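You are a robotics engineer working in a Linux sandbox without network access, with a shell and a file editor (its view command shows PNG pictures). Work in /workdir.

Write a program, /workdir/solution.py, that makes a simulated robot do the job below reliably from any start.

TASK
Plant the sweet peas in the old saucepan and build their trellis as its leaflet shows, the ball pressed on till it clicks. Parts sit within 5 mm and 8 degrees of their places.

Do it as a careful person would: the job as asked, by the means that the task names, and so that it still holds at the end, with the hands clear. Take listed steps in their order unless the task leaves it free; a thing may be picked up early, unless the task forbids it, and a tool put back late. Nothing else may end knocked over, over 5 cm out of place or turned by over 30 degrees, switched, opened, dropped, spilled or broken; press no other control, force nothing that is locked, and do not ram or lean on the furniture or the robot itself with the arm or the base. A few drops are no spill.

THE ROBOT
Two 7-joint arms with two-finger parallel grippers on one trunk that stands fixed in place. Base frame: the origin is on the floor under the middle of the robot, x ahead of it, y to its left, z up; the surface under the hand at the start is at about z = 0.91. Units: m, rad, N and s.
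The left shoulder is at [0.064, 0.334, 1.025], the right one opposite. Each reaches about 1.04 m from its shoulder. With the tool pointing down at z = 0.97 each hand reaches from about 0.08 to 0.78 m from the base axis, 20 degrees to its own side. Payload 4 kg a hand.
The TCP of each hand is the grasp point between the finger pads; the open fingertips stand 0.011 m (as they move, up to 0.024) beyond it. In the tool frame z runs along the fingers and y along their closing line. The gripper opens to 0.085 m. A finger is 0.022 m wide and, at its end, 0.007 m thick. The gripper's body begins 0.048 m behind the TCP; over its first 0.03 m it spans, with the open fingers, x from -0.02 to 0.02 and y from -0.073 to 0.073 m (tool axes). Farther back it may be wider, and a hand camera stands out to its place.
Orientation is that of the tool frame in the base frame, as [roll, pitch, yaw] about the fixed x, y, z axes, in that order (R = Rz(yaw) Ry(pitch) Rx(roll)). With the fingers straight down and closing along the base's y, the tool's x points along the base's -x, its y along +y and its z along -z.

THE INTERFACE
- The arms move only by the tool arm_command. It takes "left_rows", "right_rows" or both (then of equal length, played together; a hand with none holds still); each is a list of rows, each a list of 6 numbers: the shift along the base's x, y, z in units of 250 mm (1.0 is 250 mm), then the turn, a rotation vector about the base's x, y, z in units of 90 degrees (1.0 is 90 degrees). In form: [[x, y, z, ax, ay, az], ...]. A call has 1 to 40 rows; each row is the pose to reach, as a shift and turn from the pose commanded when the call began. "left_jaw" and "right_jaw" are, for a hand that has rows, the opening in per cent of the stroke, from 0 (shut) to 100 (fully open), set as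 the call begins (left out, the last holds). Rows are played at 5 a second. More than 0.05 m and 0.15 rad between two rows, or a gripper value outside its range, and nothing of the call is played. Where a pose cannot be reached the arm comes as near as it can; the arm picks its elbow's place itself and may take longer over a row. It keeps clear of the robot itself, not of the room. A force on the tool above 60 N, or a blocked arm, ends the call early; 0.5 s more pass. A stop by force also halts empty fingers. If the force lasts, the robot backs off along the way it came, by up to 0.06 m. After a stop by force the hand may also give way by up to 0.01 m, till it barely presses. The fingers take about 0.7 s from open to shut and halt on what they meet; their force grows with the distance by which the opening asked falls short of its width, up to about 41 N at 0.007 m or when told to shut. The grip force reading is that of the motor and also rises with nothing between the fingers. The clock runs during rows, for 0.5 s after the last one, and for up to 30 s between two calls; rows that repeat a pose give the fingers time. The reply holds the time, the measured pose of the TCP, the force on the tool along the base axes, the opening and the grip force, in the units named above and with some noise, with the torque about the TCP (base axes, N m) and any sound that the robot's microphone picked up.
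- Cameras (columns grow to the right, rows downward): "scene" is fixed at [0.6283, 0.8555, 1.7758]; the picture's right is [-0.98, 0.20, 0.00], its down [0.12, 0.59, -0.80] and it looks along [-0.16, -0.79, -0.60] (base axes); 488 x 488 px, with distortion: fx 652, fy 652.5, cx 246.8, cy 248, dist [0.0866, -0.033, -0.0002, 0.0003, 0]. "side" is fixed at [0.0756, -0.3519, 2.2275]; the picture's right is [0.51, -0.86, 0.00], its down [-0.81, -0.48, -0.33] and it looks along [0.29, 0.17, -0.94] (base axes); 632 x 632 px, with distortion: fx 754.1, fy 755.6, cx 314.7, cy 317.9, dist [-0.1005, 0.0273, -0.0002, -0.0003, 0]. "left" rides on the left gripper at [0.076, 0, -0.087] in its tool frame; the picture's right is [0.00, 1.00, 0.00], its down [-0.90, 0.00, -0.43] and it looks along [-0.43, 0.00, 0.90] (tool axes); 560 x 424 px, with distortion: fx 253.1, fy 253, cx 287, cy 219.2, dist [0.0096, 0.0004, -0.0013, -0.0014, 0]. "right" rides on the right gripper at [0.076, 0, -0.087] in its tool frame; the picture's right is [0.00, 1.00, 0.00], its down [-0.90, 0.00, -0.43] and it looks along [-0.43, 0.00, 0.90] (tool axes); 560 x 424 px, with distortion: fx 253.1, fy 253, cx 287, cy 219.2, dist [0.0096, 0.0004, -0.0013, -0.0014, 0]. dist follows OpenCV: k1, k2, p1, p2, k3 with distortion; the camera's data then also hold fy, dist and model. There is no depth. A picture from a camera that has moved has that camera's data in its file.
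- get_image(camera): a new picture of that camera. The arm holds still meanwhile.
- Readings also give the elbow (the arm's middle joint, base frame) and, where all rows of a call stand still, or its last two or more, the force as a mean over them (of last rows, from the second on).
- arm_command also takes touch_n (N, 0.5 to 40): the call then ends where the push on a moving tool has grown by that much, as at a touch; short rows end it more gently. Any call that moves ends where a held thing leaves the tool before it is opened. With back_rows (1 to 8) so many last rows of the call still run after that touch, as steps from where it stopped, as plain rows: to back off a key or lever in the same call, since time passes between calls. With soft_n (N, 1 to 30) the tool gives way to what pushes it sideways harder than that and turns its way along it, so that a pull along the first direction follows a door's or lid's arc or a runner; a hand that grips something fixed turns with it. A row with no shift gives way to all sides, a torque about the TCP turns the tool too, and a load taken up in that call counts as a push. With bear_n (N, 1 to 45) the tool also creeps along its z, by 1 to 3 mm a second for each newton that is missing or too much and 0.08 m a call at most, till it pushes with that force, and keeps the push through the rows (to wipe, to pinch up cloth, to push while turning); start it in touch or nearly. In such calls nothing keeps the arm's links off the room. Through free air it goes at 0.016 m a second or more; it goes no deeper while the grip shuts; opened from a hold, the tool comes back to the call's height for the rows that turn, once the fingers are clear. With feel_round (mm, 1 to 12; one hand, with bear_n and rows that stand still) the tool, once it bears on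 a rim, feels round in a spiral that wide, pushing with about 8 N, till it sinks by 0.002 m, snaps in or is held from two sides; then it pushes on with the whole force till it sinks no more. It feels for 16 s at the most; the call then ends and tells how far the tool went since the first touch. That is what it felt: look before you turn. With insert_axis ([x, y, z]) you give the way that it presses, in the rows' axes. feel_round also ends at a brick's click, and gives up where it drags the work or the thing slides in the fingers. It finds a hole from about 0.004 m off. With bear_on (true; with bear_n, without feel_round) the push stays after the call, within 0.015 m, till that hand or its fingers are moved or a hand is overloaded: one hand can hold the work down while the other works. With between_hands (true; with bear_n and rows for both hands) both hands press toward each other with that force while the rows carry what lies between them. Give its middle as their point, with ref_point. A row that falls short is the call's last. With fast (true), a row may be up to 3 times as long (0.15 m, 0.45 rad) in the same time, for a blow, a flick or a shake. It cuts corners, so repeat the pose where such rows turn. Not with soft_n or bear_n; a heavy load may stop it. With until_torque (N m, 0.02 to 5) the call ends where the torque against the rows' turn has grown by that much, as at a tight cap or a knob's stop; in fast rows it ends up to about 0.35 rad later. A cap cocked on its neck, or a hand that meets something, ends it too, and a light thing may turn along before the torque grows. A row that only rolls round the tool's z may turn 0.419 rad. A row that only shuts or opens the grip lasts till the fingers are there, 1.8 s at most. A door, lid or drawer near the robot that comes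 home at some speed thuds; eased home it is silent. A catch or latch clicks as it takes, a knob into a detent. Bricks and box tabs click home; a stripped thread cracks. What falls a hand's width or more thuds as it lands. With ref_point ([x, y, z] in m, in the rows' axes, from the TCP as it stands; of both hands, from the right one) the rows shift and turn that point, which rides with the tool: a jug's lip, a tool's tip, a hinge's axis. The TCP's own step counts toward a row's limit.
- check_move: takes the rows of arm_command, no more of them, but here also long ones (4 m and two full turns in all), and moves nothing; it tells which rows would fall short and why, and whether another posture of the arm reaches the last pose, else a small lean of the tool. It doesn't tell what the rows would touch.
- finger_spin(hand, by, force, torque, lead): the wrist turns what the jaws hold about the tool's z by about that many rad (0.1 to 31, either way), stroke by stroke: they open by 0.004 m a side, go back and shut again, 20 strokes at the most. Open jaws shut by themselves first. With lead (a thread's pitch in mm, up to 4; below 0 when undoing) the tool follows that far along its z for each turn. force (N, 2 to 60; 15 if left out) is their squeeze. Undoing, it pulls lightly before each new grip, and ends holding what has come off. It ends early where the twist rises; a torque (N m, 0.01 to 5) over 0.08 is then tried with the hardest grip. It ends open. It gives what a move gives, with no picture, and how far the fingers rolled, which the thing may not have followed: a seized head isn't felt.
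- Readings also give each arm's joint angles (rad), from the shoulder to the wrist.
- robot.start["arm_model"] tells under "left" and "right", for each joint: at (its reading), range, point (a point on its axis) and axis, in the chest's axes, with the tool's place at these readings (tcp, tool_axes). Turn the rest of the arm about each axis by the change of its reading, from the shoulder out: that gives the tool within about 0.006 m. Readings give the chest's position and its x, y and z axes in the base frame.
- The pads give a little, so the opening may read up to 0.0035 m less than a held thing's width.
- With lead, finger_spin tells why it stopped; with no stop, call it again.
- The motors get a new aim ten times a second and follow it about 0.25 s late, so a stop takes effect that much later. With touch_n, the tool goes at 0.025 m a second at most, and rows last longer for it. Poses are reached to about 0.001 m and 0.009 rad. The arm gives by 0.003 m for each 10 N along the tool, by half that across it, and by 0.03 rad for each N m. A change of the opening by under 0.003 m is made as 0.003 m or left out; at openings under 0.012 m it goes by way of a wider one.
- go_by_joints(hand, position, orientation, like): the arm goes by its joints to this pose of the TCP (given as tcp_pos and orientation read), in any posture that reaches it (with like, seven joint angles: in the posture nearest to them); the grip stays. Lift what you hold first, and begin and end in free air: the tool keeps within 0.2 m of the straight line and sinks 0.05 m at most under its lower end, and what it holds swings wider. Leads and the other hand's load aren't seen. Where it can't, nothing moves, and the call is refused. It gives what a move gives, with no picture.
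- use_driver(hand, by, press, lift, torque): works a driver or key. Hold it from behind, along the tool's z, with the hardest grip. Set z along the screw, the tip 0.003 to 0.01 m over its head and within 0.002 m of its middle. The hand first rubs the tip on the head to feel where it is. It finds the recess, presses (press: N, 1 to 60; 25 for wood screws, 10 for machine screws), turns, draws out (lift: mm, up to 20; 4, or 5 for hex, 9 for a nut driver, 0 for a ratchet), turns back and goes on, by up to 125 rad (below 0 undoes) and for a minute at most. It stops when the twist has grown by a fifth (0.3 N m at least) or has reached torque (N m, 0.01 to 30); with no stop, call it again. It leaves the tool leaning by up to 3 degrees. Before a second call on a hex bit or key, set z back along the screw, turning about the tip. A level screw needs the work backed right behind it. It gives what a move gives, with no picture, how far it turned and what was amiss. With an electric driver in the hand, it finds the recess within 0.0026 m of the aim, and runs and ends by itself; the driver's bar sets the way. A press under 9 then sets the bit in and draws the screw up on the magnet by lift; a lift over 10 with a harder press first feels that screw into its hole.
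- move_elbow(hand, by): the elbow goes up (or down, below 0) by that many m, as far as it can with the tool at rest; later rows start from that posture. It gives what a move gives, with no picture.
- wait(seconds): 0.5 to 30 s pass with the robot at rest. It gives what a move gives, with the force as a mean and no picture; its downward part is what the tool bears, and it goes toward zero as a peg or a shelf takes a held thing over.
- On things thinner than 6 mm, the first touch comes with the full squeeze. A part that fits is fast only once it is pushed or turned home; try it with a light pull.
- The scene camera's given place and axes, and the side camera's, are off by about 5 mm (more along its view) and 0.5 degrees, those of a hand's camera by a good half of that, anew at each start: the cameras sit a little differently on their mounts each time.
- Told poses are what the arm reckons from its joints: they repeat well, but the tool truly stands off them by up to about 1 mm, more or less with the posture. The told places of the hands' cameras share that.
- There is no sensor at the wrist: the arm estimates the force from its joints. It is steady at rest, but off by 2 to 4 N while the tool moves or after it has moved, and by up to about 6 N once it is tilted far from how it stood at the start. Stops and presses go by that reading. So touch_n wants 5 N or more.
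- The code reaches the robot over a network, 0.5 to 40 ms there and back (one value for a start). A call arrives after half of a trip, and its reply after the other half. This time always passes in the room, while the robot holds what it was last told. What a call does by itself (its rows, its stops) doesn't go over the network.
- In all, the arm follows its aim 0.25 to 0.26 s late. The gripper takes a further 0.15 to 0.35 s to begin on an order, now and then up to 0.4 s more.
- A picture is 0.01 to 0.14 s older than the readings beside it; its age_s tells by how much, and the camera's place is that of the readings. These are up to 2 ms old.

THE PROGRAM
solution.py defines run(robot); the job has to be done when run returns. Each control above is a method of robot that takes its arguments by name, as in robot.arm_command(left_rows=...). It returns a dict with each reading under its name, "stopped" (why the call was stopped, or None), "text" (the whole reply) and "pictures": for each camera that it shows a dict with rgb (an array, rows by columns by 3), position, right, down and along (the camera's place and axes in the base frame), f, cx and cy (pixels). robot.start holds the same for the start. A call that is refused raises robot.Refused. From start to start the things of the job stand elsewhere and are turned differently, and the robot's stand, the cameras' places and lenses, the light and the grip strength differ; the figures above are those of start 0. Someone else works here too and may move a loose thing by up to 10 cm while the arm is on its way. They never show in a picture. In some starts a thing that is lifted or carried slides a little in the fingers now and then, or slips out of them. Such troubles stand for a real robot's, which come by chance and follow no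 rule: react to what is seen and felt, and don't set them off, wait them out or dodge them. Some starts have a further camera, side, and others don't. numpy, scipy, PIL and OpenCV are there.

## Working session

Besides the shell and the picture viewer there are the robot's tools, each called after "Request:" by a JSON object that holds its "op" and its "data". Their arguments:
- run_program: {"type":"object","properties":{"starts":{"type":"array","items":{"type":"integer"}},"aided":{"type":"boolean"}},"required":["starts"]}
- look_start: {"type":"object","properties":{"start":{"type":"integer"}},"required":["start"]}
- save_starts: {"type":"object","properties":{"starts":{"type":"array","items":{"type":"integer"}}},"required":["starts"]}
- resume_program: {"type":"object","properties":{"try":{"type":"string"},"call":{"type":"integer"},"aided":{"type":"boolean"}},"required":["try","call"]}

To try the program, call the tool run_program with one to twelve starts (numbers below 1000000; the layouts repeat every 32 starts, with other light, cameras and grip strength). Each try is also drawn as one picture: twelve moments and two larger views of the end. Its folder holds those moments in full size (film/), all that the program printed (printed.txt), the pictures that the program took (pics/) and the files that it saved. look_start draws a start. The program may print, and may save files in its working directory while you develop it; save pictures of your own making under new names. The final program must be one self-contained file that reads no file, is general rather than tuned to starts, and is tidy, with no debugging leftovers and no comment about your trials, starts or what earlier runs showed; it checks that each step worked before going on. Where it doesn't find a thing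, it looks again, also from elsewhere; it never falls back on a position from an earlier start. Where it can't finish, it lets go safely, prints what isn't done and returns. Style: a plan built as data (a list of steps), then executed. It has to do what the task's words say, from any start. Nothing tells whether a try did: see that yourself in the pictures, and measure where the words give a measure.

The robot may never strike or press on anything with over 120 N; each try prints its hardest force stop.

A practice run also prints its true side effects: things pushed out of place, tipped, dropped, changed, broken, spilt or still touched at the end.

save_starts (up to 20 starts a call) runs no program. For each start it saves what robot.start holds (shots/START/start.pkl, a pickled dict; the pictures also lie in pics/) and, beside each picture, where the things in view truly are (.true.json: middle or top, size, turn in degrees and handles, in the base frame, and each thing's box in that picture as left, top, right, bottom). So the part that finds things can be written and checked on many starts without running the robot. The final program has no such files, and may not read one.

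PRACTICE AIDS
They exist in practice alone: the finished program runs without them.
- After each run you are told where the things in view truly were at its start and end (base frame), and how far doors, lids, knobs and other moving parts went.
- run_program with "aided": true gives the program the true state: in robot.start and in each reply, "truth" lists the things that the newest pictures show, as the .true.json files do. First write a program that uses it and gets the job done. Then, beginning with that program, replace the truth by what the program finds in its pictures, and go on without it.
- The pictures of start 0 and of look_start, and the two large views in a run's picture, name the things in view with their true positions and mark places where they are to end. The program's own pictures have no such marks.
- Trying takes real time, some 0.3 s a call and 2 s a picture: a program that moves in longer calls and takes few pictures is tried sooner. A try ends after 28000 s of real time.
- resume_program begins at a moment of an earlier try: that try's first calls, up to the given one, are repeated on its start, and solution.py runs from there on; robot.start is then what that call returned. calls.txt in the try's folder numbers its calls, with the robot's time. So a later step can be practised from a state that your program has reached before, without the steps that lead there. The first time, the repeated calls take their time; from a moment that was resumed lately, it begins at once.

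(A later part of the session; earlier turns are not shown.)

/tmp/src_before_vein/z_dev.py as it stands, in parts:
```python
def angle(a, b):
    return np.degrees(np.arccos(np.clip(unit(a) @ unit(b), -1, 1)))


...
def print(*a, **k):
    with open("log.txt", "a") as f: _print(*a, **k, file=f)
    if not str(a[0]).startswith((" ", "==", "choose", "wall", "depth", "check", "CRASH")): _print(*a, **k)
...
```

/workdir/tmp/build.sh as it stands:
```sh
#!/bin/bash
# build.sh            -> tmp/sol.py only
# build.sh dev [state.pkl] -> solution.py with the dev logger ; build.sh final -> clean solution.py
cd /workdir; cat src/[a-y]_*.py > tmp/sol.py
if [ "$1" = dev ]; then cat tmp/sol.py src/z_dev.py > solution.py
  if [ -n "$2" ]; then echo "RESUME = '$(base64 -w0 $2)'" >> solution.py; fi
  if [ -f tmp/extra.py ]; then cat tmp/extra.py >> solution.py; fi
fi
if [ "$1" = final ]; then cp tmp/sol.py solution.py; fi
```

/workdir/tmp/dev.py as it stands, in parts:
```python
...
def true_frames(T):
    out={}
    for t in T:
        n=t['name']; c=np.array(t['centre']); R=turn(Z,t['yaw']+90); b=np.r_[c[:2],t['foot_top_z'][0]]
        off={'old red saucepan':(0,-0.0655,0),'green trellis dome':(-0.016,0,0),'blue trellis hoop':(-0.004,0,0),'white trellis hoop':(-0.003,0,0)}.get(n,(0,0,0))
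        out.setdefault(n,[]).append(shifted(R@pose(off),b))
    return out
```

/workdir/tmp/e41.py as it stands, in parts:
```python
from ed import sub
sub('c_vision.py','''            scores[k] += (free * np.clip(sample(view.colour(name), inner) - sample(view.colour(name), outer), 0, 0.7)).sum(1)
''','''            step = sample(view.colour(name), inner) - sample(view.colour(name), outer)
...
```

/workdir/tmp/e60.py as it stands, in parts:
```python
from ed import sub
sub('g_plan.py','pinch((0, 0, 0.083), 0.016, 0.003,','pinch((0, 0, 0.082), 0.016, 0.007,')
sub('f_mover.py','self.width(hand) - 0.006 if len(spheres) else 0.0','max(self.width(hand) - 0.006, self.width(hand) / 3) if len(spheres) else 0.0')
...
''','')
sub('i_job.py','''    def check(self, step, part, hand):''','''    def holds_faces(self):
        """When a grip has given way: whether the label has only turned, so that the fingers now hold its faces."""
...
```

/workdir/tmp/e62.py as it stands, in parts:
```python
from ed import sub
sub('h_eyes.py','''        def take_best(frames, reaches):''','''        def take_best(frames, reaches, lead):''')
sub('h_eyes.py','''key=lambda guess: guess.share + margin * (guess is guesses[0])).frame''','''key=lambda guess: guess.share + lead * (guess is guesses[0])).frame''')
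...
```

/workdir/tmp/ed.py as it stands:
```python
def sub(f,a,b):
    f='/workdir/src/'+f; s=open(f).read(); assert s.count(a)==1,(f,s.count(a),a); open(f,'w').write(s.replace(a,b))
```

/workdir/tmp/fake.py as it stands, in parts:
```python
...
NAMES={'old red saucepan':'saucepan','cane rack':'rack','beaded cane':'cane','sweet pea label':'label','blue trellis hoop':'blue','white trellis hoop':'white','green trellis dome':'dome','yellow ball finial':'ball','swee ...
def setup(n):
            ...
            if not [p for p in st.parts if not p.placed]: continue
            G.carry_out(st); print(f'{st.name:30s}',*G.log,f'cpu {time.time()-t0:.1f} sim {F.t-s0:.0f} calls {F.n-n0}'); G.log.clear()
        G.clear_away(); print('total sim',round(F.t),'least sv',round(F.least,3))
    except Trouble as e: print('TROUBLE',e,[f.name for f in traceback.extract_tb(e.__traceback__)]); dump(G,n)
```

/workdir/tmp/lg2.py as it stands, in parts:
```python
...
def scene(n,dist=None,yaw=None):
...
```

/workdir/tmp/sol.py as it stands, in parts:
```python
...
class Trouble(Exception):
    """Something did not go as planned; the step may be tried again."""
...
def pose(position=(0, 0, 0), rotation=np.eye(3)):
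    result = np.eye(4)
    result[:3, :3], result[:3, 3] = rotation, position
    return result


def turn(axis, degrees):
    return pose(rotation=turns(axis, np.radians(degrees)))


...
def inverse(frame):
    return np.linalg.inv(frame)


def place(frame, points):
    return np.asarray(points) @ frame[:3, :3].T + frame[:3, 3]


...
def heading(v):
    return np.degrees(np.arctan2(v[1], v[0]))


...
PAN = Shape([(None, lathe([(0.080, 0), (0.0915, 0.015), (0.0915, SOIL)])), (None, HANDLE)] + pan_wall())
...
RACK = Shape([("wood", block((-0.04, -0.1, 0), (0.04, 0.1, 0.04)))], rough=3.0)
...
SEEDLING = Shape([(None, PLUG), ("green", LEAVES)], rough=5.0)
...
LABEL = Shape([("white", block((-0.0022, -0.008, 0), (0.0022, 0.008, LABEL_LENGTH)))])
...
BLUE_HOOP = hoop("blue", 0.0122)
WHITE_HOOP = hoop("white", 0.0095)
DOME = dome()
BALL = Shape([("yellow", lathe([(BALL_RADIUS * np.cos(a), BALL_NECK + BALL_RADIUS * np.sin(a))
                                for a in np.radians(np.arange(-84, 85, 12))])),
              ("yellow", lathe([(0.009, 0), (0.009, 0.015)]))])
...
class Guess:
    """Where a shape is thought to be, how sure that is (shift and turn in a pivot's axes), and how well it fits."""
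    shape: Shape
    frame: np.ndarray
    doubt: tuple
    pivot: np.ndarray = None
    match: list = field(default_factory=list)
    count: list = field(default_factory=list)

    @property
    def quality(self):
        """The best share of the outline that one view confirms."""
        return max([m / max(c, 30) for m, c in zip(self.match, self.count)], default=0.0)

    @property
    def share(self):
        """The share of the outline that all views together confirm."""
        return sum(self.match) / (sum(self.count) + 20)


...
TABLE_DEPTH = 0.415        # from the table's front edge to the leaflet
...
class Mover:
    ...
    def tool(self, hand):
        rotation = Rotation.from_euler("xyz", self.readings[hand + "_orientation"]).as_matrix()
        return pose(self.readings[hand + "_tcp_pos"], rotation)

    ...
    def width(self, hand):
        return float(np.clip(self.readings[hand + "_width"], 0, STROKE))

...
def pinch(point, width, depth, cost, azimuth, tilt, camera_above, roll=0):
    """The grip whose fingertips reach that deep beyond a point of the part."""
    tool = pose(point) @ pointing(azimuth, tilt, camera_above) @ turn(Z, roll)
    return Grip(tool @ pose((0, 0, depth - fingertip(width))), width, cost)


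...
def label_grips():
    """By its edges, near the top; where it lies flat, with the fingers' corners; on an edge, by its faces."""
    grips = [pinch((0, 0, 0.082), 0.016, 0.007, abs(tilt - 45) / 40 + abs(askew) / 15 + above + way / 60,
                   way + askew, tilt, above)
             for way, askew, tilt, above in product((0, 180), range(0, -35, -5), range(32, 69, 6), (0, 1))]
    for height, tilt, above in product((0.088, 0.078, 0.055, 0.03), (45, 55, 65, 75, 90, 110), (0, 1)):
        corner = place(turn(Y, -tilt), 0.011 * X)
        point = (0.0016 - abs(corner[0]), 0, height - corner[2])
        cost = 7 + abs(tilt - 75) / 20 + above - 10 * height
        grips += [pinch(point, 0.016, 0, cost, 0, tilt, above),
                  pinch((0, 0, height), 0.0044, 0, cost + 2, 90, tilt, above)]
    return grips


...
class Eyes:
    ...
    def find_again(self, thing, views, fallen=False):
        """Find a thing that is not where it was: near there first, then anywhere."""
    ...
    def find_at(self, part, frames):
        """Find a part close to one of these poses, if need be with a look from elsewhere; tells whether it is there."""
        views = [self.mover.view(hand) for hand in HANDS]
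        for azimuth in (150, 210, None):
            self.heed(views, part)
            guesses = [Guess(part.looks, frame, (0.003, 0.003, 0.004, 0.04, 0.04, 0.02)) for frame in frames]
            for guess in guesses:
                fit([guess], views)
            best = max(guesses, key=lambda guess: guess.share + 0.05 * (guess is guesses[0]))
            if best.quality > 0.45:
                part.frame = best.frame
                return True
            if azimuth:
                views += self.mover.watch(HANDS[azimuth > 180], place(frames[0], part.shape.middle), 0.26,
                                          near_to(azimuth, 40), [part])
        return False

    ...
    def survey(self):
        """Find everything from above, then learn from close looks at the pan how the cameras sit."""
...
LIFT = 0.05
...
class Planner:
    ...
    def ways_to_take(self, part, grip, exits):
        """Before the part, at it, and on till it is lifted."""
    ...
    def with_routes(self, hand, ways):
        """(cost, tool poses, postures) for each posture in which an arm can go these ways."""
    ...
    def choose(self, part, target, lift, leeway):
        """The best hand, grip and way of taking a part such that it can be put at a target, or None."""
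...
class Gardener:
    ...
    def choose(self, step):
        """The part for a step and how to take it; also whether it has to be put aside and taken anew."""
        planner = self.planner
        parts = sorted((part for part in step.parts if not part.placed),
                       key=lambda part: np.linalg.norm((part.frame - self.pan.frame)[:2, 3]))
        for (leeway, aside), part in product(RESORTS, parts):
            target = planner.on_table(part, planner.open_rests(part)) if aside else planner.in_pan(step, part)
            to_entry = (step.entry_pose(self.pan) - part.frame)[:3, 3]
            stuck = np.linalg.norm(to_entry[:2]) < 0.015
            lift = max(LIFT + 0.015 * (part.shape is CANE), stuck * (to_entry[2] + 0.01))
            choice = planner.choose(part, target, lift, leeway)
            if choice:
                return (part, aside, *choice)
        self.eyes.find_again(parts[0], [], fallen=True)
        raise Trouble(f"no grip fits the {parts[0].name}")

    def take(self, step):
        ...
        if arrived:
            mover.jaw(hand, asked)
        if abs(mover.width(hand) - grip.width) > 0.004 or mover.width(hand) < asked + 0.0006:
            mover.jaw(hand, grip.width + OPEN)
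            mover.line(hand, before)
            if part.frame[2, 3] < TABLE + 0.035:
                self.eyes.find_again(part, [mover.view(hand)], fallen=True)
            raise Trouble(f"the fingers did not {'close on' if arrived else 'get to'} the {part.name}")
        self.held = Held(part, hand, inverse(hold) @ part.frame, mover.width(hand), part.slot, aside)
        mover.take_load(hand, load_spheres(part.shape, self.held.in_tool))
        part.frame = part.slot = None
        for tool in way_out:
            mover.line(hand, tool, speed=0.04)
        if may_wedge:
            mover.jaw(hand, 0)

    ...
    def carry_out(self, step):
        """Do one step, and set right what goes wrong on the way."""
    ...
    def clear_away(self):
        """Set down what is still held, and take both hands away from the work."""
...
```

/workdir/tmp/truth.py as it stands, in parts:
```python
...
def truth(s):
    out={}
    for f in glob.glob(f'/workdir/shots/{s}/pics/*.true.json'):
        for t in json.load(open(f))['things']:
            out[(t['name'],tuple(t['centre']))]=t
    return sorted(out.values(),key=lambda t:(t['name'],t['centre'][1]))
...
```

```bash
cd /workdir/tmp && cat > lg3.py <<'E'
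from lg2 import *
for arg in sys.argv[1:]:
    G,st,lab=scene(*map(int,arg.split(','))); P=G.planner; print(arg)
    for d in (0.007,0.003,0.0):
        res=[]
        for a in range(10,55,5):
            row=''
            for t in range(38,93,6):
                g=pinch((0,0,0.083),0.016,d,0,-a,t,0); ch='.'
                for lee in (0.004,0.002,0):
                    G.room.leeway=lee; takes=list(P.ways_to_take(lab,g,[[LIFT*Z]]))
                    if not takes: break
                    if not any(P.with_routes(h,takes) for h in ('right',)): ch='x' if ch=='.' else ch; break
                    ch=str(int(lee*1000))
                row+=ch
            res.append(f'{a}:{row}')
        print('  ',d,' '.join(res),flush=True)
E
export OMP_NUM_THREADS=1 OPENBLAS_NUM_THREADS=1; (timeout 570 python lg3.py 0 0,63,22 0,67,30 > o1.txt 2>&1 &  timeout 570 python lg3.py 3,58,12 3,63,22 3,67,30 > o2.txt 2>&1; wait); cat o1.txt o2.txt
```

```text
0
   0.007 10:.......... 15:.......... 20:..4xxxxx.. 25:...xxxxx.. 30:.....xxx.. 35:.......... 40:.......... 45:.......... 50:..........
   0.003 10:.......... 15:.......... 20:..4xxxxx.. 25:..4xxxxx.. 30:....xxx... 35:......x... 40:.......... 45:.......... 50:..........
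   0.0 10:.......... 15:.......... 20:..4xxxxx.. 25:.42xxxxx.. 30:...xxxx... 35:....xxx... 40:......x... 45:.......... 50:..........
0,63,22
   0.007 10:.......... 15:.......... 20:.......... 25:.......... 30:.....xxx.. 35:.......... 40:.......... 45:.......... 50:..........
   0.003 10:.......... 15:.......... 20:.......... 25:.......... 30:....xxxx.. 35:......xx.. 40:.......... 45:.......... 50:..........
   0.0 10:.......... 15:.......... 20:.......... 25:.......... 30:...xxxxx.. 35:....xxxx.. 40:......x... 45:.......... 50:..........
0,67,30
   0.007 10:.......... 15:.......... 20:.......... 25:.......... 30:.......... 35:.......... 40:.......... 45:.......... 50:..........
   0.003 10:.......... 15:.......... 20:.......... 25:.......... 30:.......... 35:......xx.. 40:.......... 45:.......... 50:..........
   0.0 10:.......... 15:.......... 20:.......... 25:.......... 30:.......... 35:....xxxx.. 40:......xx.. 45:.......... 50:..........
3,58,12
   0.007 10:.......... 15:.......... 20:....444... 25:...4200... 30:......x... 35:.......... 40:.......... 45:.......... 50:..........
   0.003 10:.......... 15:.......... 20:...4442... 25:...200x... 30:....42x... 35:......x... 40:.......... 45:.......... 50:..........
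   0.0 10:.......... 15:.......... 20:...4422... 25:..2000x... 30:...420x... 35:....44x... 40:......x... 45:.......... 50:..........
3,63,22
   0.007 10:.......... 15:.......... 20:.......... 25:.......... 30:......2... 35:.......... 40:.......... 45:.......... 50:..........
   0.003 10:.......... 15:.......... 20:.......... 25:.......... 30:....420... 35:......x... 40:.......... 45:.......... 50:..........
   0.0 10:.......... 15:.......... 20:.......... 25:.......... 30:...4200... 35:....44x... 40:......x... 45:.......... 50:..........
3,67,30
   0.007 10:.......... 15:.......... 20:.......... 25:.......... 30:.......... 35:.......... 40:.......... 45:.......... 50:..........
   0.003 10:.......... 15:.......... 20:.......... 25:.......... 30:.......... 35:......4... 40:.......... 45:.......... 50:..........
   0.0 10:.......... 15:.......... 20:.......... 25:.......... 30:.......... 35:....442... 40:......x... 45:.......... 50:..........
```

```bash
cd /workdir/tmp && grep -h "^wall" ../runs/0[45]*/log.txt | awk '{w=$2*1000; r=w-50*int(w/50-0.5); print int(r+0.5+100)-100}' | sort -n | uniq -c | paste -sd' '; cat > e63.py <<'E'
from ed import sub
sub('g_plan.py','''    grips = [pinch((0, 0, 0.082), 0.016, 0.007, abs(tilt - 45) / 40 + abs(askew) / 15 + above + way / 60,
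                   way + askew, tilt, above)
             for way, askew, tilt, above in product((0, 180), range(0, -35, -5), range(32, 69, 6), (0, 1))]
''','''    grips = [pinch((0, 0, 0.083), 0.016, depth, abs(tilt - 45) / 40 + abs(askew) / 15 + above + (depth < 0.005) / 2,
                   askew, tilt, above)
             for depth, askew, tilt, above in product((0.007, 0.003), range(-35, 16, 5), range(26, 75, 6), (0, 1))]
''')
sub('i_job.py','''        self.eyes.find_again(parts[0], [], fallen=True)
        raise Trouble(f"no grip''','''        if parts[0].shape is LABEL:        # it has its writing on both faces, so it may be turned round if need be
            parts[0].period = 180
        self.eyes.find_again(parts[0], [], fallen=True)
        raise Trouble(f"no grip''')
sub('i_job.py','''mover.width(hand), part.slot, aside)''','''mover.width(hand), None if aside else part.slot, aside)''')
sub('c_vision.py','''    @property
    def quality(self):
        """The best share of the outline that one view confirms."""
        return max([m / max(c, 30) for m, c in zip(self.match, self.count)], default=0.0)
''','''    @property
    def shares(self):
        """The share of the outline that each view confirms."""
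        return [m / max(c, 30) for m, c in zip(self.match, self.count)]

    @property
    def quality(self):
        return max(self.shares, default=0.0)
''')
sub('h_eyes.py','''            if best.quality > 0.45:
                part.frame = best.frame
''','''            agreed = sorted(best.shares)[-2] > 0.25 if azimuth else best.share > 0.3    # one view may show a twin
            if best.quality > 0.45 and agreed:
                part.frame = best.frame
''')
E
python e63.py && bash build.sh && awk 'length>120 {print FILENAME": "FNR}' sol.py
```

```text
     31 1      51 3       2 5
```

```bash
cd /workdir/tmp && cat > lg4.py <<'E'
from lg2 import *
for arg in sys.argv[1:]:
    G,st,lab=scene(*map(int,arg.split(','))); w=G.room.wall-0.001; out=[]
    G.eyes.find_again=lambda *a,**k:None
    for off in (0.001,0.003,0.005):
        G.room.wall=w+off; lab.period=360; t0=time.time(); G.log.clear(); c=None
        for k in range(2):
            try: c=G.choose(st); break
            except Trouble: pass
        if c:
            tz=c[3].tool[:3,:3]; out.append(f'{c[2][0]} per{lab.period} aside{int(c[1])} lee{1000*G.room.leeway:.0f} t{angle(tz[:,2],-Z):.0f} a{heading(tz[:,2]):.0f} cost{c[3].cost:.1f} {time.time()-t0:.0f}s')
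        else: out.append(f'none {time.time()-t0:.0f}s')
    print(arg,' | '.join(out),flush=True)
E
export OMP_NUM_THREADS=1 OPENBLAS_NUM_THREADS=1; (timeout 570 python lg4.py 0 1 0,63,22 0,55,5 > o1.txt 2>&1 &  timeout 570 python lg4.py 3 3,58,12 3,63,22 1,58,12 > o2.txt 2>&1; wait); cat o1.txt o2.txt
```

```text
0 r per360 aside0 lee4 t50 a-20 cost1.5 6s | r per360 aside0 lee4 t50 a-25 cost2.3 6s | r per360 aside0 lee4 t50 a-25 cost2.3 6s
1 r per360 aside0 lee0 t56 a-20 cost1.6 2s | r per360 aside0 lee0 t56 a-20 cost1.6 1s | r per360 aside0 lee0 t56 a-20 cost1.6 1s
0,63,22 r per180 aside0 lee0 t26 a0 cost0.5 9s | r per180 aside0 lee0 t26 a0 cost0.5 9s | r per180 aside0 lee0 t26 a0 cost0.5 9s
0,55,5 r per360 aside0 lee0 t50 a-20 cost2.0 1s | r per360 aside0 lee2 t50 a-20 cost1.5 3s | r per360 aside0 lee4 t50 a-20 cost1.5 7s
3 r per360 aside0 lee0 t56 a-20 cost1.6 2s | r per360 aside0 lee0 t56 a-20 cost1.6 2s | r per360 aside0 lee0 t56 a-20 cost1.6 2s
3,58,12 r per360 aside0 lee0 t62 a-25 cost2.6 1s | r per360 aside0 lee0 t62 a-25 cost2.6 1s | r per360 aside0 lee0 t62 a-25 cost2.6 1s
3,63,22 r per360 aside0 lee2 t68 a-30 cost3.1 2s | r per360 aside0 lee2 t68 a-30 cost3.1 2s | r per360 aside0 lee2 t68 a-30 cost3.1 2s
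1,58,12 r per360 aside0 lee0 t62 a-25 cost2.6 1s | r per360 aside0 lee0 t62 a-25 cost2.6 1s | r per360 aside0 lee0 t62 a-25 cost2.6 1s
```

```bash
cd /workdir/tmp && cat > gaps.py <<'E'
from fake import *
import collections
def groups(n):
    T=true_frames(truth(n)); fr={NAMES[k]:v for k,v in T.items() if k in NAMES}
    if 'ball' in fr:
        t=[t for t in truth(n) if 'ball' in t['name']][0]; fr['ball']=[pose(t['centre'])@turn(Z,t['yaw'])@turn(Y,90)@pose((0,0,-0.0197))]
    if 'rack' not in fr: fr['rack']=[pose(np.mean([f[:3,3] for f in fr['cane']+fr['label']],0)-0.005*Z,fr['label'][0][:3,:3])]
    return fr
SH={'saucepan':PAN,'rack':RACK,'blue':BLUE_HOOP,'white':WHITE_HOOP,'dome':DOME,'ball':BALL,'seedling':SEEDLING}
if __name__=='__main__':
  D=collections.defaultdict(list)
  for n in range(28):
    F,G=setup(n); fr=groups(n); C=[(k,place(f,SH[k].sparse),f) for k in SH for f in fr.get(k,[])]
    for i,(k,p,f) in enumerate(C):
        D[k,'wall'].append(p[:,1].min()-G.room.wall); D[k,'back'].append(G.room.back-p[:,0].max()); D[k,'front'].append(p[:,0].min()-G.room.back+TABLE_DEPTH)
        D[k,'near'].append(min(cKDTree(p[:,:2]).query(q[:,:2])[0].min() for j,(_,q,_) in enumerate(C) if j!=i))
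        D[k,'yaw'].append(heading(f[:3,0])/1000)
  for k in SH: print(k,'; '.join(f"{w} {np.round(1000*np.sort(D[k,w])[[0,1,2,len(D[k,w])//2,-1]]).astype(int)}" for w in ('wall','back','front','near','yaw')))
E
python gaps.py
```

```text
saucepan wall [297 298 305 317 320]; back [ 72  74  75 120 132]; front [101 107 107 113 161]; near [ 0  0  0  9 32]; yaw [-6 -3 -2  0  5]
rack wall [27 27 30 52 93]; back [ 17  27  35  80 144]; front [161 171 181 226 308]; near [18 19 27 50 69]; yaw [-31 -24 -23  -3  21]
blue wall [509 513 519 561 600]; back [15 21 26 49 88]; front [185 189 201 231 257]; near [ 0  0  0 10 36]; yaw [-23 -16 -16  -1  37]
white wall [  2   3  11  54 145]; back [194 209 211 242 285]; front [-8 -6 -3 36 81]; near [34 34 35 53 98]; yaw [-156 -140 -135    7  170]
dome wall [521 527 533 568 611]; back [186 198 201 260 278]; front [ 22  23  26  39 111]; near [ 8 12 15 42 72]; yaw [-14 -13 -10   0  16]
ball wall [ 28  34  45 246 409]; back [ 19  22  40 299 388]; front [ -4  -3  -1  88 360]; near [19 25 26 38 57]; yaw [-170 -161 -155   -4  174]
seedling wall [165 197 205 332 468]; back [-17  19  21 333 384]; front [ -7   5   7  49 394]; near [21 24 24 47 94]; yaw [-178 -173 -172    3  180]
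```

```bash
cd /workdir/tmp && cat > pert.py <<'E'
"""dry runs on shuffled layouts: pert.py SEED..."""
import fake
from gaps import *
RULES={'saucepan':(0.015,4,0,0.29,0.07,0.1),'rack':(0.025,12,0.018,0.026,0.015,0.15),'blue':(0.02,15,0,0.4,0.014,0.1),'white':(0.025,180,0.03,0.002,0.1,-0.008),
       'dome':(0.02,10,0.008,0.4,0.1,0.02),'ball':(0.05,180,0.019,0.025,0.018,-0.004),'seedling':(0.035,180,0.021,0.16,0.0,-0.007)}
def shuffled(seed):
    n=seed%28; F,G=setup(n); fr=groups(n); rnd=np.random.default_rng(seed); R=G.room
    items=[[k,f] for k in SH for f in fr.get(k,[])]; rack0=fr['rack'][0]
    for it in items*2:
        k=it[0]; sh,yw,near,wall,back,front=RULES[k]
        for _ in range(60):
            c=pose(place(it[1],SH[k].middle)); f=pose((*rnd.uniform(-sh,sh,2)*0.7,0))@c@turn(Z,rnd.uniform(-yw,yw)*0.7)@inverse(c)@it[1]; p=place(f,SH[k].sparse)
            if p[:,1].min()-R.wall<wall or R.back-p[:,0].max()<back or p[:,0].min()-R.back+TABLE_DEPTH<front: continue
            ok=True
            for o in items:
                if o is it: continue
                q=place(o[1],SH[o[0]].sparse); need=max(near,RULES[o[0]][2])
                ok&=(cKDTree(p[:,:2]).query(q[:,:2])[0].min()>need) if need else cKDTree(p).query(q)[0].min()>0.008
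            if ok: it[1]=f; break
    out=collections.defaultdict(list)
    for k,f in items: out[k].append(f)
    M=out['rack'][0]@inverse(rack0); out['cane']=[M@f for f in fr['cane']]; out['label']=[M@f for f in fr['label']]
    def find(thing,*a,**k):
        if thing.frame is None:
            l=out.get(thing.name.split()[0])
            if l: thing.frame=l.pop()
            else: G.room.things.remove(thing); [st.parts.remove(thing) for st in G.steps if thing in st.parts]
        return True
    G.eyes.find=G.eyes.spot=find; G.room.wall+=0.002
    return F,G
if __name__=='__main__':
  sol.print=lambda *a:print('   ',*a)
  for n in map(int,sys.argv[1:]):
    F,G=shuffled(n); print(f'== {n}')
    try:
        G.eyes.survey()
        for st in G.steps:
            if not [p for p in st.parts if not p.placed]: continue
            G.carry_out(st); print(f'{st.name:30s}',*G.log); G.log.clear()
        G.clear_away(); print('total sim',round(F.t))
    except Trouble as e: print('TROUBLE',e,*G.log[-2:])
    except Exception as e: print('Error',repr(e),[f.name for f in traceback.extract_tb(e.__traceback__)])
E
export OMP_NUM_THREADS=1 OPENBLAS_NUM_THREADS=1; mkdir -p /tmp/pert && cp sol.py /tmp/pert/sol_used.py; nohup python -u pert.py $(seq 100 2 155) > f1.txt 2>&1 &
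cd /workdir/tmp; export OMP_NUM_THREADS=1 OPENBLAS_NUM_THREADS=1; nohup python -u pert.py $(seq 101 2 155) > f2.txt 2>&1 &
sleep 45; cd /workdir; cat tmp/f1.txt | head -20; bash tmp/build.sh dev
```

```text
== 100
plant seedling 1               [right aside 0 lee 0 w 0.038 tilt 0 cost 0.0]
plant seedling 2               [right aside 0 lee 0 w 0.038 tilt 0 cost 0.0]
plant seedling 3               [right aside 0 lee 0 w 0.038 tilt 0 cost 0.0]
stand the label in its slot    [right aside 0 lee 0 w 0.016 tilt 32 cost 0.3]
stand cane 1 in its ferrule    [right aside 0 lee 0 w 0.008 tilt 60 cost 0.2]
stand cane 2 in its ferrule    [right aside 0 lee 0 w 0.008 tilt 45 cost 0.5]
stand cane 3 in its ferrule    [right aside 0 lee 0 w 0.008 tilt 60 cost 0.2]
slide on the blue hoop         [left aside 0 lee 0 w 0.0244 tilt 50 cost 0.0]
slide on the white hoop        [right aside 0 lee 0 w 0.0186 tilt 40 cost 0.5]
set the dome on the canes      [right aside 0 lee 0 w 0.007 tilt 30 cost 0.8]
press on the ball              [right aside 0 lee 0 w 0.03 tilt 60 cost 0.0]
total sim 475
== 102
```

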